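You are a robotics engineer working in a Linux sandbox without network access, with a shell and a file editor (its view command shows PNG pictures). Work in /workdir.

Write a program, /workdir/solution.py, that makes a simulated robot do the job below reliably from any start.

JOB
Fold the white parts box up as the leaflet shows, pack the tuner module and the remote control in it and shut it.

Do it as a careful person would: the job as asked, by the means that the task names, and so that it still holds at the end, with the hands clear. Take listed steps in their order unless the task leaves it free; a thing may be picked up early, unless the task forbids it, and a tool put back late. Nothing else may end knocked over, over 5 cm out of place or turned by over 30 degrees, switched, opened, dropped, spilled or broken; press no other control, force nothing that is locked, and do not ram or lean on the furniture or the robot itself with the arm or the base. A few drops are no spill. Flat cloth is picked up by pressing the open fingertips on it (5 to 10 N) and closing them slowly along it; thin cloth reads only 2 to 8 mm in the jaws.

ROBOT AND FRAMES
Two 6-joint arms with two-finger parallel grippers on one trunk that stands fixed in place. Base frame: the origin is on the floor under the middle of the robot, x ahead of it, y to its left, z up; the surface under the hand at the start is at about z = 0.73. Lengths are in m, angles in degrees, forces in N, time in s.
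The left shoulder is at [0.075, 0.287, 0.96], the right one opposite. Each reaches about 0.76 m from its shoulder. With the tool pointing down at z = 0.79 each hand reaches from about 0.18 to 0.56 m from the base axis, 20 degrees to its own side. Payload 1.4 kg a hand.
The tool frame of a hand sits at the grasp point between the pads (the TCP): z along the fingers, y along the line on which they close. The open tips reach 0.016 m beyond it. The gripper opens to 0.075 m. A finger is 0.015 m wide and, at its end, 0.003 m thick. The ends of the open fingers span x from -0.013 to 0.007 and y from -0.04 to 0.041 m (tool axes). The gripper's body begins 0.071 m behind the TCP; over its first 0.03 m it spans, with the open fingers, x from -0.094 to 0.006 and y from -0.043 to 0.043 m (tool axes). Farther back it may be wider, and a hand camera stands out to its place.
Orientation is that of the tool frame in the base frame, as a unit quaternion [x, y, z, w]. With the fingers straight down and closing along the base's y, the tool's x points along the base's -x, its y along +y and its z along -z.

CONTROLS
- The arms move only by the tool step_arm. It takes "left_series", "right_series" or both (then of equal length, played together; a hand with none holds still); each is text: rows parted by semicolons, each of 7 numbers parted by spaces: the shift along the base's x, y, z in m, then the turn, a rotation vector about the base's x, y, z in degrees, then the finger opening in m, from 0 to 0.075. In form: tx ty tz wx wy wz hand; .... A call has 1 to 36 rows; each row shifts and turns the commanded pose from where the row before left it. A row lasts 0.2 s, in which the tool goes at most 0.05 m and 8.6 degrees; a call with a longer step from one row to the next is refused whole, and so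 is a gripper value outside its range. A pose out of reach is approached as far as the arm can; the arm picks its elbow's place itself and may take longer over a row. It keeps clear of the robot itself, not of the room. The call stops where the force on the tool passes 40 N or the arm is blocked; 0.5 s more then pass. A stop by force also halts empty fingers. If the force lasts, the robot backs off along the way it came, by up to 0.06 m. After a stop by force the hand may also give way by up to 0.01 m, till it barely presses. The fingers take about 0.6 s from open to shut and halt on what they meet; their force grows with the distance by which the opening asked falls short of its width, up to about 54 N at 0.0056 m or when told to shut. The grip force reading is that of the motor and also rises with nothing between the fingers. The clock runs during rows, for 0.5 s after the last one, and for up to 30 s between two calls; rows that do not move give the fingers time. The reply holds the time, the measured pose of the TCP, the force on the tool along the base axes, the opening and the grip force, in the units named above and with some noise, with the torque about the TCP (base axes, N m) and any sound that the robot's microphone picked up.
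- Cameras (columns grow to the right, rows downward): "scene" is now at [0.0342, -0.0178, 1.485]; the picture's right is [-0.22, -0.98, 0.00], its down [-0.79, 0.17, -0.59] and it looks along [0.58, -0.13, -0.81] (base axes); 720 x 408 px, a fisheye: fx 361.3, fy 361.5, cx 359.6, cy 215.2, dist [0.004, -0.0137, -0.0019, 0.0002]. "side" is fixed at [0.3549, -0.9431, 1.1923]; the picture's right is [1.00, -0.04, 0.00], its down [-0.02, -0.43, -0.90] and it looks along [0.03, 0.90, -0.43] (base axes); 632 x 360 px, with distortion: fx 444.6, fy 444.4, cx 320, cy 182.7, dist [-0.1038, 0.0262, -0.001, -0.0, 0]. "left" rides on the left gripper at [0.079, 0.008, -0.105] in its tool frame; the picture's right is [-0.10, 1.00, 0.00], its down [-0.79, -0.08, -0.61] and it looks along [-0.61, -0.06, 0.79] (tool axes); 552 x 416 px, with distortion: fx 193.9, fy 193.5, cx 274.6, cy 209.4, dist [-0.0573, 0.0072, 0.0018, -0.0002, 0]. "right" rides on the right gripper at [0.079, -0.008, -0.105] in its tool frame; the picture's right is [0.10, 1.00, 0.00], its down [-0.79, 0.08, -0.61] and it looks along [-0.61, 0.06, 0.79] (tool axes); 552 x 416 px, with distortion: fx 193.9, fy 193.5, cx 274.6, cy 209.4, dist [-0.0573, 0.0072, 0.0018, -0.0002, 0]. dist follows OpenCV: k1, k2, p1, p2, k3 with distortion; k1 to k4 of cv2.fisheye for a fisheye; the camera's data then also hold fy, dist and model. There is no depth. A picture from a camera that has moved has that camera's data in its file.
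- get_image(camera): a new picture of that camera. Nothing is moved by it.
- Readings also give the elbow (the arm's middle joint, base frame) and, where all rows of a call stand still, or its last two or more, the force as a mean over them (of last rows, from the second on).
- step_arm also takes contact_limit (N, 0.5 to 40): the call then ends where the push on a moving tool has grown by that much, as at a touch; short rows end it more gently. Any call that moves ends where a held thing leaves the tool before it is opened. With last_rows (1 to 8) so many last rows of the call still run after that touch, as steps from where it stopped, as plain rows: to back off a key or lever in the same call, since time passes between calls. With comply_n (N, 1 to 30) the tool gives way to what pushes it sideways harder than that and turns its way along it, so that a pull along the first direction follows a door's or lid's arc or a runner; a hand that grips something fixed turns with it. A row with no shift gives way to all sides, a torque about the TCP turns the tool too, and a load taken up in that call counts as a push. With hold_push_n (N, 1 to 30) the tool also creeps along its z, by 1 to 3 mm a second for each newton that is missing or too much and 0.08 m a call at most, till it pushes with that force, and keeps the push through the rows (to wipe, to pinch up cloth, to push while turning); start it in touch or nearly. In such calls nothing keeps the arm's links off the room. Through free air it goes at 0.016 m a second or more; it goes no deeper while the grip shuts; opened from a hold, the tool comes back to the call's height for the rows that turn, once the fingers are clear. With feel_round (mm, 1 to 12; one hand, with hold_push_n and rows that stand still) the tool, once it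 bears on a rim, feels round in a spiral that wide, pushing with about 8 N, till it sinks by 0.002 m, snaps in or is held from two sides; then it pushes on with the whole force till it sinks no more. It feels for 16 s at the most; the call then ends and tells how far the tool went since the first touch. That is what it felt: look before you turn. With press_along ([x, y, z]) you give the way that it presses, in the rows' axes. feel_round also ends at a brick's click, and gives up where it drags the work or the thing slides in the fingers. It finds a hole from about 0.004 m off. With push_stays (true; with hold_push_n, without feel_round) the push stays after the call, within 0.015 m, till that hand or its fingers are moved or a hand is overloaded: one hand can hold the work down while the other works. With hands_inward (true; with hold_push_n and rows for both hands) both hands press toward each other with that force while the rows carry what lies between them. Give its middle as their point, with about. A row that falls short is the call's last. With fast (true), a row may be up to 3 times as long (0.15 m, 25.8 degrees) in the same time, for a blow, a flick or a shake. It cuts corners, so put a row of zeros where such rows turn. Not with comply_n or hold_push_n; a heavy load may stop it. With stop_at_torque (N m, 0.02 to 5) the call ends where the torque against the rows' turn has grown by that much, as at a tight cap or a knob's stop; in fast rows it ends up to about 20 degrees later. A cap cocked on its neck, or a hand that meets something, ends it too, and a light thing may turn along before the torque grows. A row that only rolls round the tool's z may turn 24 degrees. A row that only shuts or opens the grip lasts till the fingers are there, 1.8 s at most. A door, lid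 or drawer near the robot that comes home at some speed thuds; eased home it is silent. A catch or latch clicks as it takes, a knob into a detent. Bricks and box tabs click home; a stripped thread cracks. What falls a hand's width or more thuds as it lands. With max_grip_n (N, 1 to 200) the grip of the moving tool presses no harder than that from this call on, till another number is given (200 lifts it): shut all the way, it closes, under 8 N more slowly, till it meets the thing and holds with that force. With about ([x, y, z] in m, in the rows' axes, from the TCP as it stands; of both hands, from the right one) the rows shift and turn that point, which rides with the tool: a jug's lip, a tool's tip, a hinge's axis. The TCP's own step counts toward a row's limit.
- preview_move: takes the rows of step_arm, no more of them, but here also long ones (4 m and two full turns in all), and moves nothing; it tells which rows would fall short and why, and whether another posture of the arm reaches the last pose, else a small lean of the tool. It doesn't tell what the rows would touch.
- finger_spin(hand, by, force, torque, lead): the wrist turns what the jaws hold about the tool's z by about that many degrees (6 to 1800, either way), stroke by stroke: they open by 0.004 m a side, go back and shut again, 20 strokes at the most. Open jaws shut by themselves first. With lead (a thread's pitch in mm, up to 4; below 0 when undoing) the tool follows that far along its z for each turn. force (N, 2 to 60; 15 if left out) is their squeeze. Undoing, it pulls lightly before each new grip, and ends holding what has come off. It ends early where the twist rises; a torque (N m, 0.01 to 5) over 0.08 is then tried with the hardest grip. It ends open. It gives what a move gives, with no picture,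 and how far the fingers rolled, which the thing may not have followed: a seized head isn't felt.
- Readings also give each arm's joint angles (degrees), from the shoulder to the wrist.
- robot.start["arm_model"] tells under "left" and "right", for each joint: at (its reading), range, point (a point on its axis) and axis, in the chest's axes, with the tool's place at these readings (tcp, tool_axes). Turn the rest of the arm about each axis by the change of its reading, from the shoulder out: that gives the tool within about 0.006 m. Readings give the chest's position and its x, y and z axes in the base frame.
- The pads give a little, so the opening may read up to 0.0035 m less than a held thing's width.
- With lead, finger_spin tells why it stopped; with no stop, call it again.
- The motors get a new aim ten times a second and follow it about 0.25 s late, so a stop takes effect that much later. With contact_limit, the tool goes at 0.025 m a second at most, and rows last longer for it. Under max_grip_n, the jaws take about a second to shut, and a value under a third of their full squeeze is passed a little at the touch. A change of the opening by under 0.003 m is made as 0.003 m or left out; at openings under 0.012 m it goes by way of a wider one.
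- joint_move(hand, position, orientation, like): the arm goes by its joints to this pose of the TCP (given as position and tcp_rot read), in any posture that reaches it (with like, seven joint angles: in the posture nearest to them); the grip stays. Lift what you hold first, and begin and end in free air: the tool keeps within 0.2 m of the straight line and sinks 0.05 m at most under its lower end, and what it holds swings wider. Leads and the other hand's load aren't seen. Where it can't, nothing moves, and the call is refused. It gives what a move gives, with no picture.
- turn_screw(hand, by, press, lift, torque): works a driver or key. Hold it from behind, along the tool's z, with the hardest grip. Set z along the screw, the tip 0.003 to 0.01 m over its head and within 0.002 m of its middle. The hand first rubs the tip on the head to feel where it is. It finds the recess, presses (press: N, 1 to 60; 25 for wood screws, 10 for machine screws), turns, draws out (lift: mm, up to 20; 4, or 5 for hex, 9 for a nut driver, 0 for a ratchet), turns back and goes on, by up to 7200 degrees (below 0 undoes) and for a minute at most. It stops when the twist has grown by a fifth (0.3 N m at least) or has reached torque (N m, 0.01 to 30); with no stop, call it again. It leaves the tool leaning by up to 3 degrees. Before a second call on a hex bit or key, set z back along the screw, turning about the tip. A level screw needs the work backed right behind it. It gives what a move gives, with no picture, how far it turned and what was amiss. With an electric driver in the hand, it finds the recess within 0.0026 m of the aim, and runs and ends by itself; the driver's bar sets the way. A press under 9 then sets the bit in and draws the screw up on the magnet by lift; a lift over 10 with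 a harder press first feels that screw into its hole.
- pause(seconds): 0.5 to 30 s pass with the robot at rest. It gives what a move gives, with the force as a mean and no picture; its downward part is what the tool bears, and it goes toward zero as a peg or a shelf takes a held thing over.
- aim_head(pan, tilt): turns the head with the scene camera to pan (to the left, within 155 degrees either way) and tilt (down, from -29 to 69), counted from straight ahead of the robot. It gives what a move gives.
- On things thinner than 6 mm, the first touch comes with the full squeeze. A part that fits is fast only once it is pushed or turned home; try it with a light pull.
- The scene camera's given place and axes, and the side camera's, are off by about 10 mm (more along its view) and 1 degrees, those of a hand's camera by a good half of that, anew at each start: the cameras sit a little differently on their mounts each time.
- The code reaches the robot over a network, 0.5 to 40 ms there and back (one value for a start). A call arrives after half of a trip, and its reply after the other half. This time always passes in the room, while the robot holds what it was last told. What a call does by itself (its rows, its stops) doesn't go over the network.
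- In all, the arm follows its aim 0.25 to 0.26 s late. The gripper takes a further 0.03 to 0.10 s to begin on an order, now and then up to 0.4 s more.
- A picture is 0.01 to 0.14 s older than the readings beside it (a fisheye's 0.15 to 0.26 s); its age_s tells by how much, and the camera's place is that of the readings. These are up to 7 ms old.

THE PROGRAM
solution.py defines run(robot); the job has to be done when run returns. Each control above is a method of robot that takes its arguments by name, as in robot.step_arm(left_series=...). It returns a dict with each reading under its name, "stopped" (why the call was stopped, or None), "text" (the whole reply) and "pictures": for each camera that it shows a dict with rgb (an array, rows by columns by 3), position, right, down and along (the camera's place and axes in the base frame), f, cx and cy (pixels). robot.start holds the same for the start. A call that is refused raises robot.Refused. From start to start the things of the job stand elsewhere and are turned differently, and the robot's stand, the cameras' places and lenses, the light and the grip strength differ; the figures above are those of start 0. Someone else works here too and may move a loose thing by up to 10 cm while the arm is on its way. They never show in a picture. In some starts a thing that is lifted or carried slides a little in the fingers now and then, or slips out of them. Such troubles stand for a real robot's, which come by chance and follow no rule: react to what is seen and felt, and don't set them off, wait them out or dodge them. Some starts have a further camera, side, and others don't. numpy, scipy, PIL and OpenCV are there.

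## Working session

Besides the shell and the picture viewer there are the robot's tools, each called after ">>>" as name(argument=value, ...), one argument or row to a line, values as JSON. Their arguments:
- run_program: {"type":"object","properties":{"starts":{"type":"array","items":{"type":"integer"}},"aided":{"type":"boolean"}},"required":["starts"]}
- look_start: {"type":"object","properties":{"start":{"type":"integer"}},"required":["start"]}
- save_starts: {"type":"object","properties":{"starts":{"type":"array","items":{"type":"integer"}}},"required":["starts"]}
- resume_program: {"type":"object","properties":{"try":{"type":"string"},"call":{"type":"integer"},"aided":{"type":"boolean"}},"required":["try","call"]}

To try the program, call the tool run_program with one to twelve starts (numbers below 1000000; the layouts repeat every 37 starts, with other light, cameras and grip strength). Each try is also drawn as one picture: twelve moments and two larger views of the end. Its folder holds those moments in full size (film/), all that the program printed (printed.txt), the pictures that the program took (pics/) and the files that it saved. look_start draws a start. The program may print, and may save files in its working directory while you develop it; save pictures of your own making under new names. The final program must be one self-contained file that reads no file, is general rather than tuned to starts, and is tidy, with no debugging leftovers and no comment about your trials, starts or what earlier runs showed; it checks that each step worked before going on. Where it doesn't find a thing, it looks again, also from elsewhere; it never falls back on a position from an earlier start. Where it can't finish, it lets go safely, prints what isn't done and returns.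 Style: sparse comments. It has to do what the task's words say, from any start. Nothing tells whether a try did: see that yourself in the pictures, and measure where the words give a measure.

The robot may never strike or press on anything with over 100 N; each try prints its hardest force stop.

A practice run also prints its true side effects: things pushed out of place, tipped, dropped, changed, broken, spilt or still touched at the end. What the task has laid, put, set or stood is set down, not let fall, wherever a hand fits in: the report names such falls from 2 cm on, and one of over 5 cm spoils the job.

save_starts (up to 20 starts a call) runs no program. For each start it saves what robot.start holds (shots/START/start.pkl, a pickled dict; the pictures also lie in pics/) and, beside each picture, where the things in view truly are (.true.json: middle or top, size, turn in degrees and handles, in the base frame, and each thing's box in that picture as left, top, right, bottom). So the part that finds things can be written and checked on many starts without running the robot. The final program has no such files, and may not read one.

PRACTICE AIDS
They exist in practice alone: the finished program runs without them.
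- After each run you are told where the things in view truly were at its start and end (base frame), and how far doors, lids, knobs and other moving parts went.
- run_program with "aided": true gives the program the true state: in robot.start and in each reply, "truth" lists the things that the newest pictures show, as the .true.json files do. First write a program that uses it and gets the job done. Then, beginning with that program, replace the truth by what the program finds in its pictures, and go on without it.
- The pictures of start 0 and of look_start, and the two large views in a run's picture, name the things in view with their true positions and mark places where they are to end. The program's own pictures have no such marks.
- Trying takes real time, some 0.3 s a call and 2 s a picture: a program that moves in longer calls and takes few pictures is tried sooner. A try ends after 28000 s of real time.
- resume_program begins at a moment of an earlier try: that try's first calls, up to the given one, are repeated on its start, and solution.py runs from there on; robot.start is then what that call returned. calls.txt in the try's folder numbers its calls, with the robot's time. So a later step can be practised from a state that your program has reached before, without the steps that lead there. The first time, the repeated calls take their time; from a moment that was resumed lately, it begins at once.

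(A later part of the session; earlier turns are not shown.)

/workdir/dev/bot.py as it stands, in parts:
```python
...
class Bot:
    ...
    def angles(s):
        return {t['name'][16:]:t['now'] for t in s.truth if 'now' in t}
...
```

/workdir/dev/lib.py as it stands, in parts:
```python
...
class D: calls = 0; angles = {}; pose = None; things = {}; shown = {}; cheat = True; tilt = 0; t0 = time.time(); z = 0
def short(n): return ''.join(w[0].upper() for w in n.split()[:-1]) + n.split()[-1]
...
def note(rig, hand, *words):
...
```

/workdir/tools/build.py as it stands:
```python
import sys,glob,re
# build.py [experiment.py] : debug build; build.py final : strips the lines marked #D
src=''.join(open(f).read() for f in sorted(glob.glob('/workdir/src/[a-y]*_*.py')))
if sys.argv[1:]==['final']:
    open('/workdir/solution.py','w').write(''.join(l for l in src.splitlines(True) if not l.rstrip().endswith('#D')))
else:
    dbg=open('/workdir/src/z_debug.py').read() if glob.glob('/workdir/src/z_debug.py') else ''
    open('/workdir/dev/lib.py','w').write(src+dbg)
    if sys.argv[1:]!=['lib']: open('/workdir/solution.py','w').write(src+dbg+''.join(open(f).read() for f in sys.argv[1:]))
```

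```bash
cd /workdir; cat src/d_rig.py src/e_plan.py
```

```text
# ---------------------------------------------------------------- moving

LOOKOUT = vec(-10, -23, 100, 78, 86, -9)


class Way:
    """The pose of a point that rides on the tool, the opening, and the force and torque to exert there."""

    def __init__(self, p, R, tip=ZERO, opening=OPEN, force=ZERO, torque=ZERO):
        self.p, self.R, self.tip, self.opening, self.force, self.torque = p, R, tip, opening, force, torque

    def but(self, **changes):
        return Way(**{**vars(self), **changes})

    def moved(self, shift):
        return self.but(p=self.p + shift)

    def at(self, tip):
        shift = self.R @ (tip - self.tip)
        return self.but(p=self.p + shift, tip=tip, torque=self.torque - np.cross(shift, self.force))


def line(a, b, count=None):
    a = a.at(b.tip)
    turn = rotvec(b.R @ a.R.T)
    count = count or int(max(norm(b.p - a.p) / 30, norm(turn) / 7, norm(b.force - a.force) / 4)) + 1
    return [b.but(p=a.p + (b.p - a.p) * t, R=rot(turn * t) @ a.R, force=a.force + (b.force - a.force) * t,
                  torque=a.torque + (b.torque - a.torque) * t) for t in np.arange(1, count + 1) / count]


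def through(*ways):
    return [way for a, b in zip(ways, ways[1:]) for way in line(a, b)]


def raised(hand, q, height):
    """The posture with the wrist lifted till the hand is above this height."""
    q, pitch = q.copy(), q[1:4].sum()
    for _ in range(12):
        points, axes, p, R = chain(hand, q)
        balls = hand_balls(p, R, OPEN)
        short = np.clip(height - (balls[:, 2] - balls[:, 3]).min(), 0, 40)
        if short < 1:
            break
        moves = np.radians(np.cross(axes[1], points[3] - points[1:3]))
        step = np.linalg.solve([moves @ np.cross(axes[1], Z), moves[:, 2]], [0, short])
        q[1:3] += step if q[2] + step[1] > 30 else (short / moves[0, 2], 0)
        q[3] = np.clip(pitch - q[1] - q[2], LOW[3] + 4, HIGH[3] - 4)
    return q


class Arm:
    """The joints are springs with friction, so each command lies beyond its aim by the load and the friction."""

    def __init__(self, hand, belief, reply):
        self.hand, self.belief = hand, belief
        self.read(reply)
        self.command, self.way = self.pose, Way(*self.pose)
        self.park = inverse(hand, vec(300, 340 if hand == 'left' else -340, 940), DOWN)

    def read(self, reply):
        self.pose = (vec(*reply[self.hand + '_position']) * 1000,
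                     Rotation.from_quat(reply[self.hand + '_tcp_rot']).as_matrix())
        self.q, self.width = inverse(self.hand, *self.pose), reply[self.hand + '_grip_width'] * 1000

    @property
    def error(self):
        return self.belief.x[SLOTS[self.hand]]

    def here(self):
        return Way(*forward(self.hand, self.q + self.error), opening=self.way.opening).at(self.way.tip)

    def balls(self):
        return arm_balls(self.hand, self.q + self.error, self.width)

    def joints(self, way):
        return inverse(self.hand, way.p - way.R @ way.tip, way.R) - self.error

    def strain(self, q, way):
        if not (way.force.any() or way.torque.any()):
            return 0
        return jacobian(self.hand, q, way.tip).T @ np.r_[way.force, way.torque] / STIFFNESS

    def commands(self, ways):
        last, drag = self.q, np.clip((inverse(self.hand, *self.command) - self.q) / FRICTION, -1, 1)
        for way in ways:
            q = np.clip(self.joints(way), LOW, HIGH)
            p, R = forward(self.hand, q + self.error)
            if norm(p + R @ way.tip - way.p) > 20:
                raise Trouble(f'the {self.hand} hand does not reach its aim')
            last, drag = q, np.clip(drag + (q - last) / 0.1, -1, 1)
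            yield forward(self.hand, np.clip(q + FRICTION * drag + self.strain(q, way), LOW + 0.5, HIGH - 0.5))

    def route(self, goal, height, swing):
        """Up, across by the joints with the shoulder swung so far outward, and down."""
        first, last = self.q + self.error, self.joints(goal) + self.error
        a, b = raised(self.hand, first, height), raised(self.hand, last, height)
        stops = [a, *(np.r_[min(q[0], max(a[0], b[0]) - swing), q[1:]] for q in (a, b)), b]
        across = [raised(self.hand, q, height) for u, v in zip(stops, stops[1:])
                  for q in np.linspace(u, v, int(abs(v - u).max() / 3) + 2)[1:]]
        ways = [self.here().at(ZERO)]
        for k, q in enumerate([*np.linspace(first, a, 8), *across, *np.linspace(b, last, 8)]):
            way = Way(*forward(self.hand, q), opening=self.way.opening if k < 8 else goal.opening)
            if norm(way.p - ways[-1].p) > 24 or norm(rotvec(way.R @ ways[-1].R.T)) > 4.5:
                ways.append(way)
        return ways[1:] + [goal]


class Rig:
    def __init__(self, robot):
        self.robot, self.reply, self.heard = robot, robot.start, ''
        self.table, self.carrying, self.failed = None, None, set()
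        self.belief = Belief({hand: fit_mount(robot.start['pictures'][hand], hand) for hand in HANDS})
        self.arms = {hand: Arm(hand, self.belief, robot.start) for hand in HANDS}

    @property
    def box(self):
        return self.belief.shape()

    def call(self, control, **arguments):
        try:
            reply = getattr(self.robot, control)(**arguments)
        except self.robot.Refused as refusal:
            raise Trouble(f'{control} was refused: {refusal}') from None
        if 'left_position' in reply:
            self.reply = reply
            self.heard += ''.join(re.findall('heard:.*', reply['text']))
            for arm in self.arms.values():
                arm.read(reply)
        return reply

    def attempt(self, paths, **options):
        """Plays the ways of one or both hands. Returns why they were cut short, if they were, and what is left."""
        count = max(map(len, paths.values()))
        paths = {hand: list(ways) + [ways[-1]] * (count - len(ways)) for hand, ways in paths.items()}
        poses = {hand: [self.arms[hand].command, *self.arms[hand].commands(ways)] for hand, ways in paths.items()}
        rows, aims, stop, reached = {hand: [] for hand in paths}, [], None, count - 1
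        for k in range(count):
            steps = {hand: (p[k + 1][0] - p[k][0], rotvec(p[k + 1][1] @ p[k][1].T)) for hand, p in poses.items()}
            parts = int(max(max(norm(shift) / 48, norm(turn) / 8.4) for shift, turn in steps.values())) + 1
            aims += [k] * parts
            for hand, (shift, turn) in steps.items():
                row = *shift / parts / 1000, *turn / parts, np.clip(paths[hand][k].opening, 0, OPEN) / 1000
                rows[hand] += [' '.join(f'{v:.6f}' for v in row)] * parts
        for i in range(0, len(aims), 36):
            reply = self.call('step_arm', **{hand + '_series': ';'.join(rows[hand][i:i + 36]) for hand in rows}, **options)
            stop = reply['stopped'] or 'out of reach' in reply['text'] and 'out of reach'
            if stop:
                row = re.search(r'row (\d+)', stop)
                reached = aims[min(i + (int(row[1]) - 1 if row else 0), len(aims) - 1)]
                break
        for hand in paths:
            arm = self.arms[hand]
            arm.command, arm.way = poses[hand][-1], paths[hand][-1]
            if stop:
                arm.way = arm.here().but(opening=arm.width)
        if stop == 'out of reach':
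            for hand in paths:
                self.rest(hand)
        elif stop:
            for arm in self.arms.values():
                arm.command = arm.pose
        return stop, {hand: ways[reached:] for hand, ways in paths.items()}

    def play(self, paths, **options):
        """Card that springs off the pads is reported as a lost load. With nothing carried, the move goes on."""
        for _ in range(5):
            stop, paths = self.attempt(paths, **options)
            if not stop:
                return
            if 'left the tool' not in stop or self.carrying:
                break
            for hand, arm in self.arms.items():
                if arm.way.force.any():
                    self.attempt({hand: line(arm.way.but(force=ZERO), arm.way)})
        raise Trouble(f'a move was cut short: {stop}')

    def go(self, hand, *ways, **options):
        self.play({hand: through(self.arms[hand].way, *ways)}, **options)

    def rest(self, hand):
        """Ties the command to the pose that the arm has, as rows only ever add to it."""
        arm = self.arms[hand]
        p, R = arm.pose
        self.call('joint_move', hand=hand, position=list(p / 1000), orientation=list(Rotation.from_matrix(R).as_quat()),
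                  like=list(self.reply[hand + '_joint angles']))
        arm.command, arm.way = (p, R), arm.here()

    def clear_route(self, hand, goal):
        """A route over the box, and the least distance that it keeps from the other arm."""
        arm, obstacle, found = self.arms[hand], self.arms[other(hand)].balls(), []
        for swing in (0, 8, 16):
            ways = arm.route(goal, max(self.box.cloud()[:, 2].max(), TABLE + 55) + 30, swing)
            room = min(gap(arm_balls(hand, arm.joints(way) + arm.error, way.opening), obstacle) for way in ways)
            found.append((ways, room - swing / 4))
            if room > 15:
                break
        return max(found, key=lambda f: f[1])

    def travel(self, goals):
        """Takes hands to these ways, or to their parking places where there is none. Near hands go in turn."""
        paths, rooms = {}, {}
        for hand, goal in goals.items():
            arm = self.arms[hand]
            goal = goal or Way(*forward(hand, arm.park + arm.error))
            if abs(arm.joints(goal) - arm.q).max() > 2 or abs(goal.opening - arm.way.opening) > 1:
                paths[hand], rooms[hand] = self.clear_route(hand, goal)
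                note_route(self, hand, paths[hand])  #D
        if len(paths) > 1 and min(rooms.values()) < 25:
            for hand in sorted(rooms, key=rooms.get, reverse=True):
                self.travel({hand: goals[hand]})
        elif paths:
            self.play(paths)

    def park(self, *hands):
        self.travel(dict.fromkeys(hands or HANDS))

    def picture(self, name):
        return Camera(self.call('get_image', camera=name)['pictures'][name])

    def blockers(self, name):
        return np.concatenate([np.delete(arm.balls(), np.s_[BARE:len(HAND)], 0) if hand == name
                               else arm.balls() * (1, 1, 1, 1.2) for hand, arm in self.arms.items()])

    def shot(self, name):
        return name, self.picture(name), self.arms[name].q if name in HANDS else None, self.blockers(name)

    def glance(self, shot, *efforts, **options):
        found = self.belief.update(*shot, *efforts, **options)
        for arm in self.arms.values():
            if not arm.way.force.any():
                arm.way = arm.here()
        return found

    def look(self, hand, unsure=None):
        """Brings the belief up to date by the camera of a hand that is in free air, and in doubt by the head's too."""
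        self.rest(hand)
        shot, before = self.shot(hand), self.box
        found = self.glance(shot, least=0.58)
        if unsure and not found:
            self.belief.expect(unsure, before.angles[unsure], 15)
            found = self.glance(shot, least=0.58)
        if not found:
            seen = self.glance(self.shot('scene'), FAR, least=0.5)
            if not self.glance(shot, least=0.42) and not seen:
                raise Trouble('the box is not where it was')
        self.compare(before, 45)

    def watch(self):
        """Makes sure by the head's camera that the box has stayed."""
        before = self.box
        self.glance(self.shot('scene'), FAR, least=0.5)
        self.compare(before, 15)

    def compare(self, before, most):
        if norm(self.box.origin - before.origin) > most or abs(self.box.yaw - before.yaw) > most / 3:
            raise Trouble('the box has moved')

    def approach(self, hand, way):
        self.travel({hand: way})
        self.look(hand)

    def stand_back(self, pan=0):
        """Clears the head's view of the table."""
        self.travel({hand: Way(*forward(hand, LOOKOUT)) for hand in HANDS})
        self.call('aim_head', pan=pan, tilt=55)
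        self.call('pause', seconds=0.5)


# ---------------------------------------------------------------- choosing postures

class Option:
    """One way to do a step: the room that the arm takes for it, and its least margin (1 is ample)."""

    def __init__(self, rig, hand, key, ways, card, cost=0.0, passing=(), spare=0.0):
        self.hand, self.key = hand, tuple(key)
        self.cost = cost + 1.5 * ((hand, self.key) in rig.failed)
        self.margin, rooms = 1.2, []
        arm, upper = rig.arms[hand], np.s_[len(HAND):len(HAND) + 5]
        for way in ways:
            q = arm.joints(way)
            aim = q + arm.strain(q, way)
            self.limit((np.minimum(q, aim) - LOW) / 10, (HIGH - np.maximum(q, aim)) / 10, (min(q[2], aim[2]) - 30) / 20)
            if self.margin < 0:
                self.margin -= 1
                break
            balls = arm_balls(hand, q + arm.error, way.opening)
            gripper = balls[:len(HAND)]
            self.limit(chest_gap(np.delete(balls, upper, 0)) / 20,
                       (rig.table.room(balls[:, :3]) - balls[:, 3]) / 15,
                       (gripper[:, 2] - gripper[:, 3] - TABLE - 3)[HAND[:, 2] < -30] / 10)
            if len(card):
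                self.limit((cdist(balls[:, :3], card).min(1) - balls[:, 3] - spare) / 12)
            if way.force[2] < -8:
                self.limit((way.p[0] - rig.table.edge - 8) / 15)
            rooms.append(balls)
            if way.force.any():
                # The robot keeps its commanded pose clear of itself, and takes a far one for being blocked.
                aimed = arm_balls(hand, aim, way.opening)
                aimed[BARE:len(HAND), 3] -= 10
                rooms.append(np.delete(aimed, upper, 0))
                (p, R), (far, turned) = forward(hand, q), forward(hand, aim)
                stretch = max(norm(far - p) / 130, norm(rotvec(turned @ R.T)) / 23.5)
                self.limit(chest_gap(np.delete(aimed, np.s_[BARE:upper.stop], 0)) / 20,
                           ((1.7 if way in passing else 1) - stretch) / 0.2)
        self.room = np.concatenate(rooms) if self.margin > -1 else None

    def limit(self, *margins):
        self.margin = min(self.margin, *map(np.min, margins))

    @property
    def worth(self):
        return 3 * min(self.margin, 1) - self.cost


def best(options):
    """The margin of the best option, and the option."""
    option = max(options, key=lambda option: option.worth - 9 * (option.margin < 0))
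    return option.margin, option


def best_pair(workers, holders):
    """The worth and margin of the best two options that keep the arms apart, and the two."""
    workers, holders = (sorted((o for o in options if o.margin > -1), key=lambda o: -o.worth)
                        for options in (workers, holders))
    found = (-np.inf, -9, None, None)
    for a in workers:
        for b in holders:
            if min(a.worth - b.cost, b.worth - a.cost) > found[0]:
                margin = min(a.margin, b.margin, gap(a.room, b.room) / 25, 1)
                found = max(found, (3 * margin - a.cost - b.cost - 9 * (margin < 0), margin, a, b), key=lambda f: f[0])
    return found


def holding(box, key, push=0.0):
    """Shut fingers that press on a spot of the box."""
    spot, toward, tilt, camera = key
    return Way(box.point(*spot), attitude(toward + camera, toward, tilt), TIP, 0.0, -Z * push)


def holders(rig, box, hand, spots, card, push=18):
    side = 1 if hand == 'left' else -1
    keys = itertools.product(spots, side * vec(50, 90, 130), (10, 25, 40), (0, -45, 45, -90, 90))
    return [Option(rig, hand, key, [holding(box, key, push)], card, key[2] / 100 + spots.index(key[0]) * 0.03) for key in keys]


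def with_holder(rig, box, workers, spots, card):
    """The best of these options together with a hold by the other hand."""
    found = [(-np.inf, -9, None, None)]
    for hand in HANDS:
        own = [option for option in workers if option.hand == hand and option.margin > 0]
        if own:
            found.append(best_pair(own, holders(rig, box, other(hand), spots, card)))
    return max(found, key=lambda f: f[0])[1:]


def hold(rig, option, push=18):
    hand, key = option.hand, option.key
    rig.approach(hand, holding(rig.box, key).moved(Z * 75))
    way = holding(rig.box, key)
    rig.go(hand, way.moved(Z * 6), way.moved(Z * 2), way, way.but(force=-Z * push))


def release(rig, hand):
    way = rig.arms[hand].way.but(force=ZERO, torque=ZERO)
    up = -way.R[:, 2]
    rig.go(hand, way, way.moved(Z * 8), way.moved(Z * 8 + up * 70))
```

```bash
cd /workdir; cat src/b_box.py src/c_see.py
```

```text
# ---------------------------------------------------------------- the box

CARD = 3.0


def cut_blank():
    """For each panel: its parent, a point on its crease, the crease's axis and its outline when flat."""
    panels = {}

    def add(name, parent, pivot, axis, corners):
        c = np.array(corners, float)
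        if np.sum(c[:, 0] * np.roll(c[:, 1], -1) - c[:, 1] * np.roll(c[:, 0], -1)) < 0:
            c = c[::-1]
        panels[name] = (parent, vec(*pivot, CARD / 2), axis, c)

    def both(half):
        return half + [(-x, y) for x, y in half[::-1]]

    add('base', None, (0, 0), X, both([(96.5, -71.5), (96.5, 71.5)]))
    add('front', 'base', (0, -71.5), -X, both([(96.5, -129.6), (96.5, -71.5)]))
    add('top', 'front', (0, -129.6), -X, both([(94, -136.4), (94, -129.6)]))
    add('inner', 'top', (0, -136.4), -X,
        both([(37, -193), (37, -195.7), (68, -195.7), (68, -193), (91.1, -193), (94, -136.4)]))
    add('back', 'base', (0, 71.5), X, both([(96.5, 71.5), (96.5, 129.7)]))
    add('lid', 'back', (0, 129.7), X, both([(92, 129.7), (92, 262.6)]))
    add('flap', 'lid', (0, 262.6), X, both([(87.6, 262.6), (75.6, 312.2)]))
    ear = np.array([(99.2, 68.3), (152.8, 68.3), (152.8, 108), (142.6, 128.4), (99.2, 128.4)])
    wing = np.array([(92, 134.3), (106, 140.1), (116.4, 148.8), (130, 167.2), (142.1, 190.9), (142.1, 236.4),
                     (92, 256.4)])
    side = np.array([(96.5, -68.3), (154.7, -68.3), (154.7, 68.3), (96.5, 68.3)])
    for s, tag in ((1, 'right '), (-1, 'left ')):
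        add(tag + 'side', 'base', (s * 96.5, 0), -Y * s, side * (s, 1))
        add(tag + 'front ear', tag + 'side', (s * 126, -68.3), -X, ear * (s, -1))
        add(tag + 'back ear', tag + 'side', (s * 126, 68.3), X, ear * (s, 1))
        add(tag + 'wing', 'lid', (s * 92, 213), -Y * s, wing * (s, 1))
    return panels


PANELS = cut_blank()
NAMES = list(PANELS)


def family(name):
    """A panel and all that hang on it."""
    found = [name]
    for child, (parent, *_) in PANELS.items():
        if parent in found:
            found.append(child)
    return found


def within(corners, points):
    (x0, y0), (x1, y1) = corners.T[:, :, None], np.roll(corners, -1, 0).T[:, :, None]
    x, y = points[:, 0], points[:, 1]
    return (((y0 > y) != (y1 > y)) & (x < x0 + (x1 - x0) * (y - y0) / (y1 - y0 + 1e-9))).sum(0) % 2 == 1


def sample_blank():
    rim, fill = [], []
    grid = np.array(list(itertools.product(range(-160, 161, 10), range(-200, 320, 10))), float)
    for k, (*_, corners) in enumerate(PANELS.values()):
        fill += [(*p, CARD / 2, k) for p in grid[within(corners, grid)]]
        for a, b in zip(corners, np.roll(corners, -1, 0)):
            count = round(norm(b - a) / 6)
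            out = np.cross((*(b - a), 0), Z) / norm(b - a)
            rim += [(*(a + (b - a) * (i + 0.5) / count), CARD / 2, *out, k) for i in range(count)]
    rim = np.array(rim)
    cut = ~np.any([within(panel[3], rim[:, :3] + rim[:, 3:6]) for panel in PANELS.values()], 0)
    fill = np.r_[fill, rim[:, [0, 1, 2, 6]]]
    return rim[:, :3], rim[:, 3:6], rim[:, 6].astype(int), cut, fill[:, :3], fill[:, 3].astype(int)


RIM, RIM_OUT, RIM_PANEL, RIM_CUT, FILL, FILL_PANEL = sample_blank()
HANGS = np.array([[child in family(name) for name in NAMES[1:]] for child in NAMES])


class Shape:
    """The box at some place in the base frame, with its creases at some angles."""

    def __init__(self, x, y, yaw, angles):
        self.origin, self.yaw, self.axes, self.angles = vec(x, y, TABLE), yaw, rot(Z * yaw), dict(angles)
        R, t = [self.axes], [self.origin]
        for name in NAMES[1:]:
            parent, pivot, axis, _ = PANELS[name]
            k, turn = NAMES.index(parent), rot(axis * angles.get(name, 0.0))
            R.append(R[k] @ turn)
            t.append(R[k] @ (pivot - turn @ pivot) + t[k])
        self.R, self.t = np.array(R), np.array(t)

    def folded(self, angles):
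        return Shape(*self.origin[:2], self.yaw, {**self.angles, **angles})

    def point(self, x, y, z=0.0):
        return self.origin + self.axes @ (x, y, z)

    def way(self, x, y, z=0.0):
        return self.axes @ (x, y, z)

    def on(self, panel, points):
        return np.einsum('...ij,...j->...i', self.R[panel], points) + self.t[panel]

    def cloud(self, without=()):
        keep = ~np.isin(FILL_PANEL, [NAMES.index(name) for name in without])
        return self.on(FILL_PANEL[keep], FILL[keep])

    def standing(self, without=()):
        points = self.cloud(without)
        return points[points[:, 2] > TABLE + 6]

    def shadow(self, without=()):
        """What stands and all below it, for a hand that comes from above."""
        points = np.concatenate([self.standing(without) - Z * drop for drop in range(0, 240, 30)])
        return points[points[:, 2] > TABLE + 6]

    def hits(self, eye, rays):
        """For each panel and ray, how far the ray goes to meet it."""
        far = np.full((len(NAMES), len(rays)), np.inf)
        for k, name in enumerate(NAMES):
            e, d = (eye - self.t[k]) @ self.R[k], rays @ self.R[k]
            t = (CARD / 2 - e[2]) / (d[:, 2] + 1e-12)
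            hit = (t > 0) & within(PANELS[name][3], e + d * t[:, None])
            far[k, hit] = t[hit]
        return far


# ---------------------------------------------------------------- seeing

class Camera:
    def __init__(self, picture):
        self.rgb = np.asarray(picture['rgb'])
        self.develop()
        self.p = vec(*picture['position']) * 1000
        self.R = self.square([picture[k] for k in ('right', 'down', 'along')])
        self.f, self.centre = vec(picture['f'], picture.get('fy', picture['f'])), vec(picture['cx'], picture['cy'])
        self.k = vec(*picture.get('dist', [0] * 5))
        self.fisheye = picture.get('model') == 'fisheye'

    def develop(self):
        self.red, green, self.blue = cv2.split(cv2.GaussianBlur(self.rgb.astype(np.float32), (0, 0), 0.7))
        self.grey = (self.red + green + self.blue) / 3
        self.light = np.log(self.grey + 8)
        self.warmth = (self.red - self.blue) / (self.red + self.blue + 10)

    @staticmethod
    def square(axes):
        u, _, v = np.linalg.svd(np.array(axes, float).T)
        return u @ v

    def placed(self, p, R):
        cam = copy.copy(self)
        cam.p, cam.R = p, R
        return cam

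    def shifted(self, x):
        return self.placed(self.p + self.R @ x[:3], self.R @ rot(x[3:]))

    def project(self, points):
        x, y, z = np.moveaxis((points - self.p) @ self.R, -1, 0)
        k = self.k
        if self.fisheye:
            r = np.hypot(x, y) + 1e-9
            t = np.arctan2(r, z)
            scale = t * np.polyval([*k[3::-1], 1], t * t) / r
            u, v = x * scale, y * scale
        else:
            z = np.maximum(z, 0.1)
            x, y = x / z, y / z
            r = np.minimum(x * x + y * y, 5.0)
            scale = 1 + r * (k[0] + r * (k[1] + r * k[4]))
            u = x * scale + 2 * k[2] * x * y + k[3] * (r + 2 * x * x)
            v = y * scale + k[2] * (r + 2 * y * y) + 2 * k[3] * x * y
        return np.stack([u, v], -1) * self.f + self.centre

    def sees(self, points, border=4):
        size = np.array(self.rgb.shape[1::-1])
        view, at = points - self.p, self.project(points)
        ahead = view @ self.R[:, 2] > 0.35 * norm(view, axis=-1)
        return ahead & (at > border).all(-1) & (at < size - 1 - border).all(-1)

    def across(self, points, along):
        """Where edges lie in the picture, the normals there, and their pixels per mm."""
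        at = self.project(points)
        t = self.project(points + along) - at
        size = norm(t, axis=-1) + 1e-9
        return at, t[:, ::-1] * (-1, 1) / size[:, None], size


def sample(image, at):
    return map_coordinates(image, [at[..., 1], at[..., 0]], order=1, mode='nearest')


def peak(slopes, scores, steps):
    i = np.clip(scores.argmax(1), 1, slopes.shape[1] - 2)
    rows = np.arange(len(i))
    a, b, c = slopes[rows, i - 1], slopes[rows, i], slopes[rows, i + 1]
    return scores[rows, i], steps[i] + 0.5 * np.clip(0.5 * (a - c) / np.minimum(a - 2 * b + c, -1e-6), -1, 1)


def hidden(eye, rays, far, balls):
    centres, found = balls[:, :3] - eye, np.zeros(len(rays), bool)
    grazing = np.sqrt(np.maximum(dot(centres, centres) - balls[:, 3] ** 2, 0))
    for i in range(0, len(rays), 4000):
        along = rays[i:i + 4000] @ centres.T
        found[i:i + 4000] = ((along > grazing) & (along < far[i:i + 4000, None])).any(1)
    return found


def fit_mount(picture, hand):
    """The pose of a hand's camera in its tool frame, from the edges of the open fingers."""
    s = 1 if hand == 'left' else -1
    axes = [(-0.0975 * s, 0.9952, 0), (-0.787, -0.077 * s, -0.6121), (-0.6092, -0.0598 * s, 0.7908)]
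    first = Camera(picture).placed(vec(79.4, s * 7.8, -104.9), Camera.square(axes))
    corners = np.array([(7.14, 18.78, -42), (6.15, 7.48, -12.32), (6.15, 2.74, 14.46), (6.15, 0, 14.46),
                        (-6.12, 0, 14.46), (-34.49, 0.78, -20)]) + Y * OPEN / 2
    spread = (np.linspace(0.1, 0.9, 12), np.linspace(0.15, 0.85, 10), [0.5] * 3, (0.35, 0.5, 0.65),
              np.linspace(0.1, 0.9, 12))
    edges = [((a + (b - a) * t) * (1, side, 1), side * (b - a) * (1, side, 1) / 100)
             for side in (1, -1) for a, b, ts in zip(corners, corners[1:], spread) for t in ts]
    points, along = map(np.array, zip(*edges))
    grey = first.grey
    soft = np.log(cv2.GaussianBlur(grey, (0, 0), 1.2) + 5)
    normals = first.across(points, along)[1]
    lateral = np.arange(-18, 18.1, 1.5)
    shifts = np.array(list(itertools.product(lateral, lateral, np.arange(-27, 27.1, 3))))
    at = first.project(points - (shifts @ first.R.T)[:, None])
    scores = np.clip(sample(soft, at + 2.5 * normals) - sample(soft, at - 2.5 * normals), -0.3, 0.6).mean(1)
    x, sigma = np.r_[shifts[scores.argmax()], ZERO], np.repeat((6, 0.55), 3)
    for reach in (3, 2, 2):
        at, normals, _ = first.shifted(x).across(points, along)
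        steps = np.arange(-reach - 1, reach + 1.01, 0.5)
        profile = sample(grey, at[:, None] + normals[:, None] * steps[:, None])
        slopes = profile[:, 2:] - profile[:, :-2]
        strength, offset = peak(slopes, slopes, steps[1:-1])
        seen, ok = at + normals * offset[:, None], strength > 6

        def misfit(x):
            return np.r_[dot(first.shifted(x).project(points) - seen, normals)[ok], x / sigma * 0.5]
        x = least_squares(misfit, x, loss='cauchy', f_scale=0.5, x_scale=sigma).x
    cam = first.shifted(x)
    return cam.p, cam.R


class Outline:
    """The edges of the white faces that a camera should see: against brown, or faintly against other faces."""

    def __init__(self, cam, shape, balls, table, skip=()):
        points, face = shape.on(RIM_PANEL, RIM), shape.R[RIM_PANEL, :, 2]
        out = np.einsum('nij,nj->ni', shape.R[RIM_PANEL], RIM_OUT)
        face = face * np.sign(dot(cam.p - points, face))[:, None]
        points = points + face * CARD / 2
        far = norm(points - cam.p, axis=1)
        rays = (points - cam.p) / far[:, None]
        along = np.cross(face, out)
        beside = np.cross(rays, along)
        beside *= (np.sign(dot(beside, out)) / (norm(beside, axis=1) + 1e-9))[:, None]
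        pixel = far / cam.f[0]
        i = np.flatnonzero(cam.sees(points) & (-dot(rays, face) * 40 > 4 * pixel) & (abs(dot(rays, along)) < 0.95))
        i = i[~hidden(cam.p, rays[i], far[i], balls) & ~np.isin(RIM_PANEL[i], [NAMES.index(name) for name in skip])]
        probes = rays[i] + beside[i] * vec(-2.5, 1, 4)[:, None, None] / cam.f[0]
        hits = shape.hits(cam.p, probes.reshape(-1, 3)).reshape(len(NAMES), 3, -1)
        hits[RIM_PANEL[i], :, np.arange(len(i))] = np.inf
        inside, close, outside = hits.min(0)
        ground = points[i, 0] + rays[i, 0] * (points[i, 2] - TABLE) / np.maximum(-rays[i, 2], 1e-6)
        free, shaded = np.isinf(close) & np.isinf(outside), (face[i, 2] < 0.3) & (dot(face, shape.R[RIM_PANEL, :, 2])[i] < 0)
        brown = free & (rays[i, 2] < -0.15) & (ground > table[0]) & (ground < table[1]) & (face[i, 2] > -0.3)
        brown |= RIM_CUT[i] & (-dot(rays[i], out[i]) * CARD > 2.2 * pixel[i])
        faint = RIM_CUT[i] & np.isfinite(outside) & (abs(dot(shape.R[hits[:, 2].argmin(0), :, 2], face[i])) < 0.8)
        faint |= free & (points[i, 2] > TABLE + 8)
        brown &= ~(shaded & (points[i, 2] < TABLE + 8))
        keep = (np.minimum(inside, close) > far[i] - 3) & (brown | faint)
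        i, self.brown = i[keep], brown[keep]
        self.points, self.panel, self.pixel = points[i], RIM_PANEL[i], pixel[i]
        self.at, normals, size = cam.across(self.points, along[i])
        self.normals = normals * np.sign(dot(normals, cam.project(self.points + beside[i]) - self.at))[:, None]
        self.weight = np.minimum(size * 6 / 5, 1) * np.where(self.brown, 1, 0.6)

    def contrast(self, cam, at, reach):
        """From -0.5 to 1, how much the picture looks like these edges at these places."""
        step = self.normals * np.reshape(reach, (-1, 1))
        warmer = (sample(cam.warmth, at + step) - sample(cam.warmth, at - step)) / 0.15
        inner, middle, outer = (sample(cam.light, at + step * t) for t in (-1, 0.3, 1))
        change = np.maximum(abs(outer - inner), np.minimum(inner, outer) - middle) / 0.15
        return np.clip(np.where(self.brown, warmer, change), -0.5, 1)

    def measure(self, cam, reach):
        """How far out from each place the edge lies in the picture, and whether it was found."""
        steps = np.arange(-reach - 3, reach + 3.01, 0.5)
        at = self.at[:, None] + self.normals[:, None] * steps[:, None]
        red, blue, warmth, light = (sample(image, at) for image in (cam.red, cam.blue, cam.warmth, cam.light))
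        browner = np.maximum(blue[:, :-2] - blue[:, 2:], 0.8 * (red[:, 2:] - red[:, :-2]))[:, 5:-5]
        slopes = np.where(self.brown[:, None], browner, 120 * abs(light[:, :-2] - light[:, 2:])[:, 5:-5])
        fits = np.where(self.brown[:, None], warmth[:, 9:-3] - warmth[:, 1:-11] > 0.05, reach <= 5)
        strength, offset = peak(slopes, slopes * fits, steps[6:-6])
        return offset + 0.28 * self.brown, (strength > 4) & (abs(offset) < reach)


SLOTS = {'left': slice(0, 6), 'right': slice(6, 12), 'scene': slice(12, 18), 'box': slice(18, 21)}
CREASES = slice(21, None)
DRIFT = vec(0.2, 0.2, 0.25, 0.45, 0.35, 0.35)
# Ways to fit a picture: how far the box may have moved, the grids to search, the reaches of the edge search.
NEAR = ((0, (), (8, 5, 3, 2)), (4, ((15, 4, 3),), (5, 3, 2)), (8, (), (30, 20, 12, 6, 3, 2)),
        (16, ((40, 8, 6), (8, 3, 2)), (14, 8, 5, 3, 2)))
FAR = (*NEAR[:2], NEAR[3], (60, ((120, 30, 12), (18, 8, 5), (6, 3, 2)), (8, 5, 3, 2)))
ANYWHERE = [(100, ((span, 180, step), (24, 12, 6), (8, 3, 2)), (8, 5, 3, 2)) for span, step in ((165, 15), (220, 11))]


class Belief:
    """A Kalman filter over the errors of the joint readings and of the scene camera, the box's place
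    and the angles of its creases."""

    def __init__(self, mounts):
        self.mounts, self.table = mounts, (180.0, 570.0)
        sigma = np.r_[[1, 1.5, 2, 2.5, 2, 2] * 2, 8, 8, 15, 1, 1, 1, 100, 100, 90, [0.3] * (len(NAMES) - 1)]
        self.x, self.P = np.zeros(len(sigma)), np.diag(sigma ** 2)
        self.x[SLOTS['box']] = 420, 60, 180

    def shape(self, x=None):
        x = self.x if x is None else x
        return Shape(*x[SLOTS['box']], dict(zip(NAMES[1:], x[CREASES])))

    def doubt(self, slot, sigma):
        i = np.arange(len(self.x))[slot]
        self.P[i, i] += np.square(sigma)

    def expect(self, name, angle, sigma):
        i = CREASES.start + NAMES.index(name) - 1
        self.P[i], self.P[:, i] = 0, 0
        self.x[i], self.P[i, i] = angle, sigma ** 2

    def camera(self, name, cam, q, x=None):
        error = (self.x if x is None else x)[SLOTS[name]]
        if name == 'scene':
            return cam.shifted(error)
        (p, R), (place, turn) = forward(name, q + error), self.mounts[name]
        return cam.placed(p + R @ place, R @ turn)

    def search(self, cam, balls, skip, x, span, turn, step):
        """The best place of the box on a grid about its supposed one."""
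        shape = self.shape(x)
        edge = Outline(cam, shape, balls, self.table, skip)
        line = np.arange(-(span // step), span // step + 1) * step
        shifts = np.array(list(itertools.product(line, line, [0])))
        normals, best = edge.normals, (-np.inf, None)
        for yaw in np.arange(-(turn // (step * 0.4)), turn // (step * 0.4) + 1) * step * 0.4:
            points = (edge.points - shape.origin) @ rot(Z * yaw).T + shape.origin
            if turn > 20:
                edge.normals = normals @ rot(Z * yaw)[:2, :2]
            reach = np.clip(0.9 * step / edge.pixel, 2, 12)
            scores = edge.contrast(cam, cam.project(points + shifts[:, None]), reach) @ edge.weight
            scores = scores / (edge.weight.sum() + 1) - 0.03 * (norm(shifts, axis=1) / span) ** 2
            if scores.max() > best[0]:
                best = scores.max(), (*shifts[scores.argmax(), :2], yaw)
        x[SLOTS['box']] += best[1]

    def scan(self, cam, balls, x, loose):
        """The best angles of some creases, which may be far from the expected ones, and how well they fit.
        A lone panel's edge can look alike at two angles, so its second best is given too."""
        for i in list(loose) * min(len(loose), 2):
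            mean, sigma = self.x[i], self.P[i, i] ** 0.5
            angles, scores = np.arange(-90 * ('ear' in loose[i]), min(mean + 3 * sigma, 130), 2.5), []
            for x[i] in angles:
                edge = Outline(cam, self.shape(x), balls, self.table)
                reach = np.clip(1.6 / edge.pixel, 1.5, 3)
                scores.append((edge.contrast(cam, edge.at, reach) - 0.4) @ edge.weight)
            rating = scores - np.minimum(0.5 * ((angles - mean) / sigma) ** 2, 2.5 if 'ear' in loose[i] else 4)
            k = rating.argmax()
            x[i] = angles[k]
        rival, apart = x.copy(), np.where(abs(angles - x[i]) > 15, rating, -np.inf)
        rival[i] = angles[apart.argmax()]
        return scores[k], [x, rival][:1 + (len(loose) == 1 and 'ear' not in loose[i] and apart.max() > rating[k] - 12)]

    def slopes(self, name, cam, q, x, edge):
        shape = self.shape(x)
        pull = np.stack([dot(cam.project(edge.points + d * 0.1) - edge.at, edge.normals) for d in (X, Y, Z)], 1) * 10

        def turning(centres, axes):
            return np.radians(dot(np.cross(axes, edge.points[:, None] - centres), pull[:, None]))
        J = np.zeros((len(pull), len(x)))
        J[:, SLOTS['box']] = np.c_[pull[:, :2], turning(shape.origin[None], Z[None])]
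        pivots, axes = (np.array([PANELS[n][k] for n in NAMES[1:]]) for k in (1, 2))
        panels = np.arange(1, len(NAMES))
        J[:, CREASES] = turning(shape.on(panels, pivots), np.einsum('nij,nj->ni', shape.R[1:], axes)) * HANGS[edge.panel]
        if name == 'scene':
            J[:, SLOTS[name]] = -np.c_[pull @ cam.R, turning(cam.p[None], cam.R.T)]
        else:
            J[:, SLOTS[name]] = -turning(*chain(name, q + x[SLOTS[name]])[:2])
        return J

    def refine(self, name, raw, q, balls, skip, x, reaches, moved):
        prior = self.P.copy()
        prior[SLOTS['box'], SLOTS['box']] += np.diag(vec(moved, moved, moved / 3) ** 2)
        prior = np.linalg.inv(prior)
        for reach in reaches:
            cam = self.camera(name, raw, q, x)
            edge = Outline(cam, self.shape(x), balls, self.table, skip)
            offset, found = edge.measure(cam, reach)
            J, dx = self.slopes(name, cam, q, x, edge), np.zeros(len(x))
            for _ in range(5):
                misfit = offset - J @ dx
                w = found * edge.weight / (1 + (misfit / max(0.6, reach / 4)) ** 2) / 1.5 ** 2
                information = prior + J.T * w @ J
                dx = np.linalg.solve(information, J.T @ (w * offset) + prior @ (self.x - x))
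            x = x + dx
        good = edge.weight[found & (abs(misfit) < 1.2)].sum()
        return good / (edge.weight.sum() + 15), x, np.linalg.inv(information), moved

    def update(self, name, raw, q, balls, efforts=NEAR, least=0.45):
        """Takes in a picture, unless too small a share of the box's edges is found in it."""
        if name in HANDS:
            self.doubt(SLOTS[name], DRIFT)
        self.doubt(CREASES, np.where(self.x[CREASES] > 5, 0.7, 0.05))
        loose = {i: panel for i, panel in enumerate(NAMES[1:], CREASES.start) if self.P[i, i] > 6.5 ** 2}
        skip, tries, before = [child for panel in loose.values() for child in family(panel)], [], self.x.copy()
        for moved, grids, reaches in efforts:
            x = self.x.copy()
            for grid in grids:
                self.search(self.camera(name, raw, q), balls, skip, x, *grid)
            tries.append(self.refine(name, raw, q, balls, skip, x, reaches, moved))
            if tries[-1][0] > 0.7:
                break
        self.share, x, P, moved = max(tries, key=lambda t: t[0] - 0.01 * t[3] ** 0.5)
        if loose:
            starts = [x, np.where(np.isin(range(len(x)), list(loose)), 0, x)]
            starts = starts[:1 + (sum(self.P[i, i] > 20 ** 2 for i in loose) > 1)]
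            tries = []
            for x in max((self.scan(self.camera(name, raw, q, x), balls, x, loose) for x in starts), key=lambda f: f[0])[1]:
                self.x[list(loose)] = x[list(loose)]
                tries.append(self.refine(name, raw, q, balls, (), x, (4, 3, 2), moved))
            self.share, x, P, _ = tries[-1] if tries[-1][0] > tries[0][0] + 0.05 else tries[0]
        self.x, self.P = (x, P) if self.share > least else (before, self.P)
        return self.share > least

    def touch(self, hand, q, tip, height):
        """Takes in that a fingertip rests on something of known height."""
        self.doubt(SLOTS[hand], 2 * DRIFT)
        q, slope = q + self.x[SLOTS[hand]], np.zeros(len(self.x))
        slope[SLOTS[hand]] = np.radians(jacobian(hand, q, tip)[2])
        (p, R), gain = forward(hand, q), self.P @ slope / (slope @ self.P @ slope + 1)
        self.x, self.P = self.x + gain * (height - (p + R @ tip)[2]), self.P - np.outer(gain, slope @ self.P)
```

```bash
cd /workdir; cat > exp/e.py <<'EOF'
_roll = roll_front
class Halt(Exception): pass
def roll_front(rig, *a):
    try: _roll(rig, *a)
    except Trouble as e: print('ROLL FAILED', e)
    note(rig, None, 'END', {short(n): v for n, v in D.angles.items()})
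    raise Halt
_run = run
def run(robot):
    try: _run(robot)
    except Halt: pass
EOF
python tools/build.py exp/e.py; cat runs/079_start181/printed.txt | head -30; cat runs/079_start183/printed.txt | head -20; sed -n 222,262p runs/079_start183/calls.txt | cut -c1-200; ls runs/079_start183/pics | sed -n 1,200p | tr '\n' ' '
```

```text
Trying again to roll the front wall over the ears: the tabs of the front wall did not click home.
Trying again to roll the front wall over the ears: the tabs of the front wall did not click home.
Trying again to roll the front wall over the ears: the tabs of the front wall did not click home.
Trying again to roll the front wall over the ears: the tabs of the front wall did not click home.
Trying again to roll the front wall over the ears: the tabs of the front wall did not click home.
Trying again to roll the front wall over the ears: the tabs of the front wall did not click home.
Trying again to roll the front wall over the ears: the tabs of the front wall did not click home.
Stopped, as it failed to roll the front wall over the ears. Not done: roll the front wall over the ears, bend up the right wing, crease the right wing, bend up the left wing, crease the left wing, bend up the flap, lift the lid, raise the back wall, pack the tuner module, pack the remote control, shut the lid.
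Trying again to roll the front wall over the ears: the tabs of the front wall did not click home.
Trying again to roll the front wall over the ears: the tabs of the front wall did not click home.
Trying again to roll the front wall over the ears: the tabs of the front wall did not click home.
Trying again to roll the front wall over the ears: the tabs of the front wall did not click home.
Trying again to roll the front wall over the ears: the tabs of the front wall did not click home.
Trying again to roll the front wall over the ears: the tabs of the front wall did not click home.
Trying again to roll the front wall over the ears: the tabs of the front wall did not click home.
Stopped, as it failed to roll the front wall over the ears. Not done: roll the front wall over the ears, bend up the left wing, crease the left wing, bend up the right wing, crease the right wing, bend up the flap, lift the lid, raise the back wall, pack the tuner module, pack the remote control, shut the lid.
222 457.1 s pause
223 460.5 s step_arm
224 461.3 s joint_move
225 461.3 s get_image
226 464.7 s step_arm
227 466.2 s step_arm
228 469.8 s step_arm
229 472.2 s step_arm
230 473.7 s step_arm
231 474.4 s joint_move
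232 474.5 s get_image
233 475.7 s step_arm
234 476.5 s joint_move
235 476.5 s get_image
236 477.7 s step_arm
237 479.9 s step_arm
238 487.7 s step_arm
239 495.4 s step_arm
240 497.2 s step_arm
241 498.8 s step_arm
242 499.5 s joint_move
243 499.6 s get_image
244 502.9 s step_arm
245 505.9 s step_arm
246 506.6 s joint_move
247 506.7 s get_image
248 509.3 s step_arm
249 511.7 s step_arm
250 512.4 s joint_move
251 512.5 s get_image
252 513.9 s step_arm
253 514.7 s step_arm
254 522.5 s step_arm
255 525.9 s step_arm
256 527.2 s step_arm
257 528.2 s step_arm
258 530.1 s step_arm
259 532.1 s step_arm
260 532.8 s joint_move
261 535.0 s step_arm
262 535.8 s joint_move
000_left.json 000_left.png 000_right.json 000_right.png 000_scene.json 000_scene.png 000_side.json 000_side.png 005_scene.json 005_scene.png 007_left.json 007_left.png 008_right.json 008_right.png 012_right.json 012_right.png 018_right.json 018_right.png 024_left.json 024_left.png 030_left.json 030_left.png 033_left.json 033_left.png 040_left.json 040_left.png 043_left.json 043_left.png 047_left.json 047_left.png 054_left.json 054_left.png 057_left.json 057_left.png 065_left.json 065_left.png 068_left.json 068_left.png 076_left.json 076_left.png 081_right.json 081_right.png 086_left.json 086_left.png 096_left.json 096_left.png 101_right.json 101_right.png 106_left.json 106_left.png 110_left.json 110_left.png 117_left.json 117_left.png 120_left.json 120_left.png 127_left.json 127_left.png 130_left.json 130_left.png 137_left.json 137_left.png 140_left.json 140_left.png 147_left.json 147_left.png 152_right.json 152_right.png 156_left.json 156_left.png 177_left.json 177_left.png 182_right.json 182_right.png 186_left.json 186_left.png 191_right.json 191_right.png 200_right.json 200_right.png 207_right.json 207_right.png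 212_left.json 212_left.png 221_left.json 221_left.png 230_left.json 230_left.png 234_right.json 234_right.png 243_right.json 243_right.png 250_right.json 250_right.png 254_left.json 254_left.png 263_left.json 263_left.png 271_right.json 271_right.png 274_right.json 274_right.png 283_right.json 283_right.png 287_left.json 287_left.png 291_right.json 291_right.png 308_scene.json 308_scene.png 312_left.json 312_left.png 316_right.json 316_right.png 333_scene.json 333_scene.png 337_left.json 337_left.png 341_right.json 341_right.png 358_scene.json 358_scene.png 362_left.json 362_left.png 366_right.json 366_right.png 383_scene.json 383_scene.png 387_left.json 387_left.png 391_right.json 391_right.png 408_scene.json 408_scene.png 412_left.json 412_left.png 416_right.json 416_right.png 433_scene.json 433_scene.png 437_left.json 437_left.png 441_right.json 441_right.png 458_scene.json 458_scene.png 
```

>>> run_program(
  starts=[181,183],
  aided=true,
)

```text
start 181: the program ran to its end; ended at 554 s after 280 calls; force stops 0; side effects: none; picture: runs/080_start181/film.png
truly, at the start (base frame, m): white parts box middle [0.352, 0.002, 0.731], turned 3.0 degrees; tuner module middle [0.586, 0.417, 0.738], turned 154.0 degrees; white parts box inside top [0.352, 0.004, 0.733], turned 3.0 degrees; remote control middle [0.52, -0.223, 0.738], turned -102.0 degrees; red magnet ring middle [0.383, -0.5, 0.745], turned -105.0 degrees; blue magnet ring middle [0.288, -0.502, 0.745], turned -78.0 degrees; spacer ring middle [0.388, -0.435, 0.745], turned -90.0 degrees; green magnet ring middle [0.288, -0.436, 0.745], turned -78.0 degrees; white parts box lid middle [0.343, 0.198, 0.731], turned to 0.0 degrees (shut 90.0, open 0.0); ring board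 middle [0.338, -0.535, 0.737], turned -90.0 degrees; green magnet ring middle [0.383, -0.568, 0.745], turned -105.0 degrees; white parts box back wall middle [0.347, 0.103, 0.731], turned to -0.0 degrees (shut 90.0, open 0.0); spacer ring middle [0.293, -0.569, 0.745], turned -90.0 degrees; white parts box right lid wing middle [0.457, 0.206, 0.731], turned to 0.0 degrees (shut 90.0, open 0.0); white parts box lid flap middle [0.339, 0.289, 0.731], turned to -0.0 degrees (shut 90.0, open 0.0); white parts box left lid wing middle [0.229, 0.196, 0.731], turned to 0.0 degrees (shut 90.0, open 0.0)
truly, at the end (base frame, m): white parts box middle [0.39, 0.044, 0.731], turned 4.0 degrees; tuner module middle [0.586, 0.417, 0.738], turned 154.0 degrees; white parts box inside top [0.389, 0.045, 0.733], turned 4.0 degrees; remote control middle [0.52, -0.223, 0.738], turned -102.0 degrees; white parts box left back ear middle [0.317, 0.104, 0.761], turned to 95.3 degrees (shut 90.0, open 0.0); white parts box back wall middle [0.382, 0.144, 0.732], turned to 0.0 degrees (shut 90.0, open 0.0); white parts box right back ear middle [0.452, 0.114, 0.761], turned to 93.8 degrees (shut 90.0, open 0.0); white parts box left side middle [0.293, 0.037, 0.761], turned to 88.9 degrees (shut 90.0, open 0.0); white parts box lid middle [0.376, 0.239, 0.732], turned to -0.0 degrees (shut 90.0, open 0.0); white parts box wall top middle [0.394, -0.025, 0.79], turned to 80.6 degrees (shut 90.0, open 0.0); white parts box inner wall middle [0.394, -0.021, 0.762], turned to 98.6 degrees (shut 90.0, open 0.0); white parts box right side middle [0.486, 0.05, 0.761], turned to 88.9 degrees (shut 90.0, open 0.0); white parts box front wall middle [0.395, -0.028, 0.761], turned to 89.6 degrees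 (shut 90.0, open 0.0); white parts box left front ear middle [0.327, -0.029, 0.761], turned to 89.6 degrees (shut 90.0, open 0.0); white parts box left lid wing middle [0.262, 0.234, 0.732], turned to 0.1 degrees (shut 90.0, open 0.0); white parts box right front ear middle [0.462, -0.02, 0.761], turned to 89.6 degrees (shut 90.0, open 0.0)
truly, parts that move: white parts box lid turns from 90 (shut) to 0 (open) degrees: 0 at the start, -0.2 to 0.1 on the way, -0 at the end; white parts box back wall turns from 90 (shut) to 0 (open) degrees: -0 at the start, -0.1 to 0.1 on the way, 0 at the end; white parts box right lid wing turns from 90 (shut) to 0 (open) degrees: 0 at the start, 0 to 0.2 on the way, 0.2 at the end; white parts box lid flap turns from 90 (shut) to 0 (open) degrees: -0 at the start, -0 to -0 on the way, 0 at the end; white parts box left lid wing turns from 90 (shut) to 0 (open) degrees: 0 at the start, 0 to 0.2 on the way, 0.1 at the end; white parts box inner wall turns from 90 (shut) to 0 (open) degrees: -0 at the start, -0 to 109.1 on the way, 98.6 at the end; white parts box wall top turns from 90 (shut) to 0 (open) degrees: -0 at the start, -0.2 to 96.6 on the way, 80.6 at the end; white parts box left front ear turns from 90 (shut) to 0 (open) degrees: -0 at the start, -13.6 to 146.6 on the way, 89.6 at the end

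start 183: the program ran to its end; ended at 647 s after 317 calls; force stops 0; side effects: parts box is still touched; picture: runs/080_start183/film.png
truly, at the start (base frame, m): white parts box middle [0.495, -0.036, 0.731], turned 12.0 degrees; tuner module middle [0.559, 0.385, 0.738], turned 132.0 degrees; white parts box inside top [0.495, -0.034, 0.733], turned 12.0 degrees; remote control middle [0.509, -0.469, 0.738], turned -153.0 degrees; white parts box left front ear middle [0.393, -0.158, 0.731], turned to -0.0 degrees (shut 90.0, open 0.0); white parts box left lid wing middle [0.341, 0.135, 0.731], turned to 0.0 degrees (shut 90.0, open 0.0); white parts box inner wall middle [0.53, -0.197, 0.731], turned to -0.0 degrees (shut 90.0, open 0.0); white parts box wall top middle [0.523, -0.166, 0.731], turned to -0.0 degrees (shut 90.0, open 0.0); white parts box left back ear middle [0.352, 0.033, 0.731], turned to 0.0 degrees (shut 90.0, open 0.0); white parts box front wall middle [0.516, -0.135, 0.731], turned to -0.0 degrees (shut 90.0, open 0.0); white parts box left side middle [0.372, -0.063, 0.731], turned to 0.0 degrees (shut 90.0, open 0.0); white parts box lid middle [0.453, 0.156, 0.731], turned to -0.0 degrees (shut 90.0, open 0.0); white parts box back wall middle [0.474, 0.062, 0.731], turned to -0.0 degrees (shut 90.0, open 0.0); white parts box lid flap middle [0.434, 0.245, 0.731], turned to -0.0 degrees (shut 90.0, open 0.0); white parts box right front ear middle [0.638, -0.105, 0.731], turned to -0.0 degrees (shut 90.0, open 0.0); white parts box right lid wing middle [0.564, 0.183, 0.731], turned to 0.0 degrees (shut 90.0, open 0.0)
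truly, at the end (base frame, m): white parts box middle [0.373, 0.014, 0.731], turned -5.0 degrees; tuner module middle [0.559, 0.385, 0.738], turned 132.0 degrees; white parts box inside top [0.373, 0.015, 0.733], turned -5.0 degrees; remote control middle [0.509, -0.469, 0.738], turned -153.0 degrees; white parts box left back ear middle [0.288, 0.106, 0.769], turned to 56.8 degrees (shut 90.0, open 0.0); white parts box back wall middle [0.382, 0.114, 0.731], turned to 0.1 degrees (shut 90.0, open 0.0); white parts box left side middle [0.26, 0.024, 0.755], turned to 54.4 degrees (shut 90.0, open 0.0); white parts box right front ear middle [0.435, -0.063, 0.762], turned to 85.3 degrees (shut 90.0, open 0.0); white parts box front wall middle [0.363, -0.087, 0.732], turned to -0.0 degrees (shut 90.0, open 0.0); white parts box left front ear middle [0.272, -0.061, 0.77], turned to 58.3 degrees (shut 90.0, open 0.0); white parts box wall top middle [0.36, -0.119, 0.732], turned to 11.1 degrees (shut 90.0, open 0.0); white parts box right back ear middle [0.448, 0.072, 0.762], turned to 95.4 degrees (shut 90.0, open 0.0); white parts box inner wall middle [0.357, -0.15, 0.738], turned to -0.6 degrees (shut 90.0, open 0.0); white parts box right side middle [0.471, 0.004, 0.761], turned to 86.3 degrees (shut 90.0, open 0.0); white parts box lid middle [0.391, 0.209, 0.732], turned to -0.1 degrees (shut 90.0, open 0.0); white parts box left lid wing middle [0.278, 0.223, 0.732], turned to 0.0 degrees (shut 90.0, open 0.0)
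truly, parts that move: white parts box left front ear turns from 90 (shut) to 0 (open) degrees: -0 at the start, -0 to 101.7 on the way, 58.3 at the end; white parts box left lid wing turns from 90 (shut) to 0 (open) degrees: 0 at the start, 0 to 0 on the way, 0 at the end; white parts box inner wall turns from 90 (shut) to 0 (open) degrees: -0 at the start, -1.5 to 14.7 on the way, -0.6 at the end; white parts box wall top turns from 90 (shut) to 0 (open) degrees: -0 at the start, -0 to 27.8 on the way, 11.1 at the end; white parts box left back ear turns from 90 (shut) to 0 (open) degrees: 0 at the start, 0 to 99.6 on the way, 56.8 at the end; white parts box front wall turns from 90 (shut) to 0 (open) degrees: -0 at the start, -0.1 to 1.1 on the way, -0 at the end; white parts box left side turns from 90 (shut) to 0 (open) degrees: 0 at the start, 0 to 76.3 on the way, 54.4 at the end; white parts box lid turns from 90 (shut) to 0 (open) degrees: -0 at the start, -0.3 to 0.1 on the way, -0.1 at the end
```

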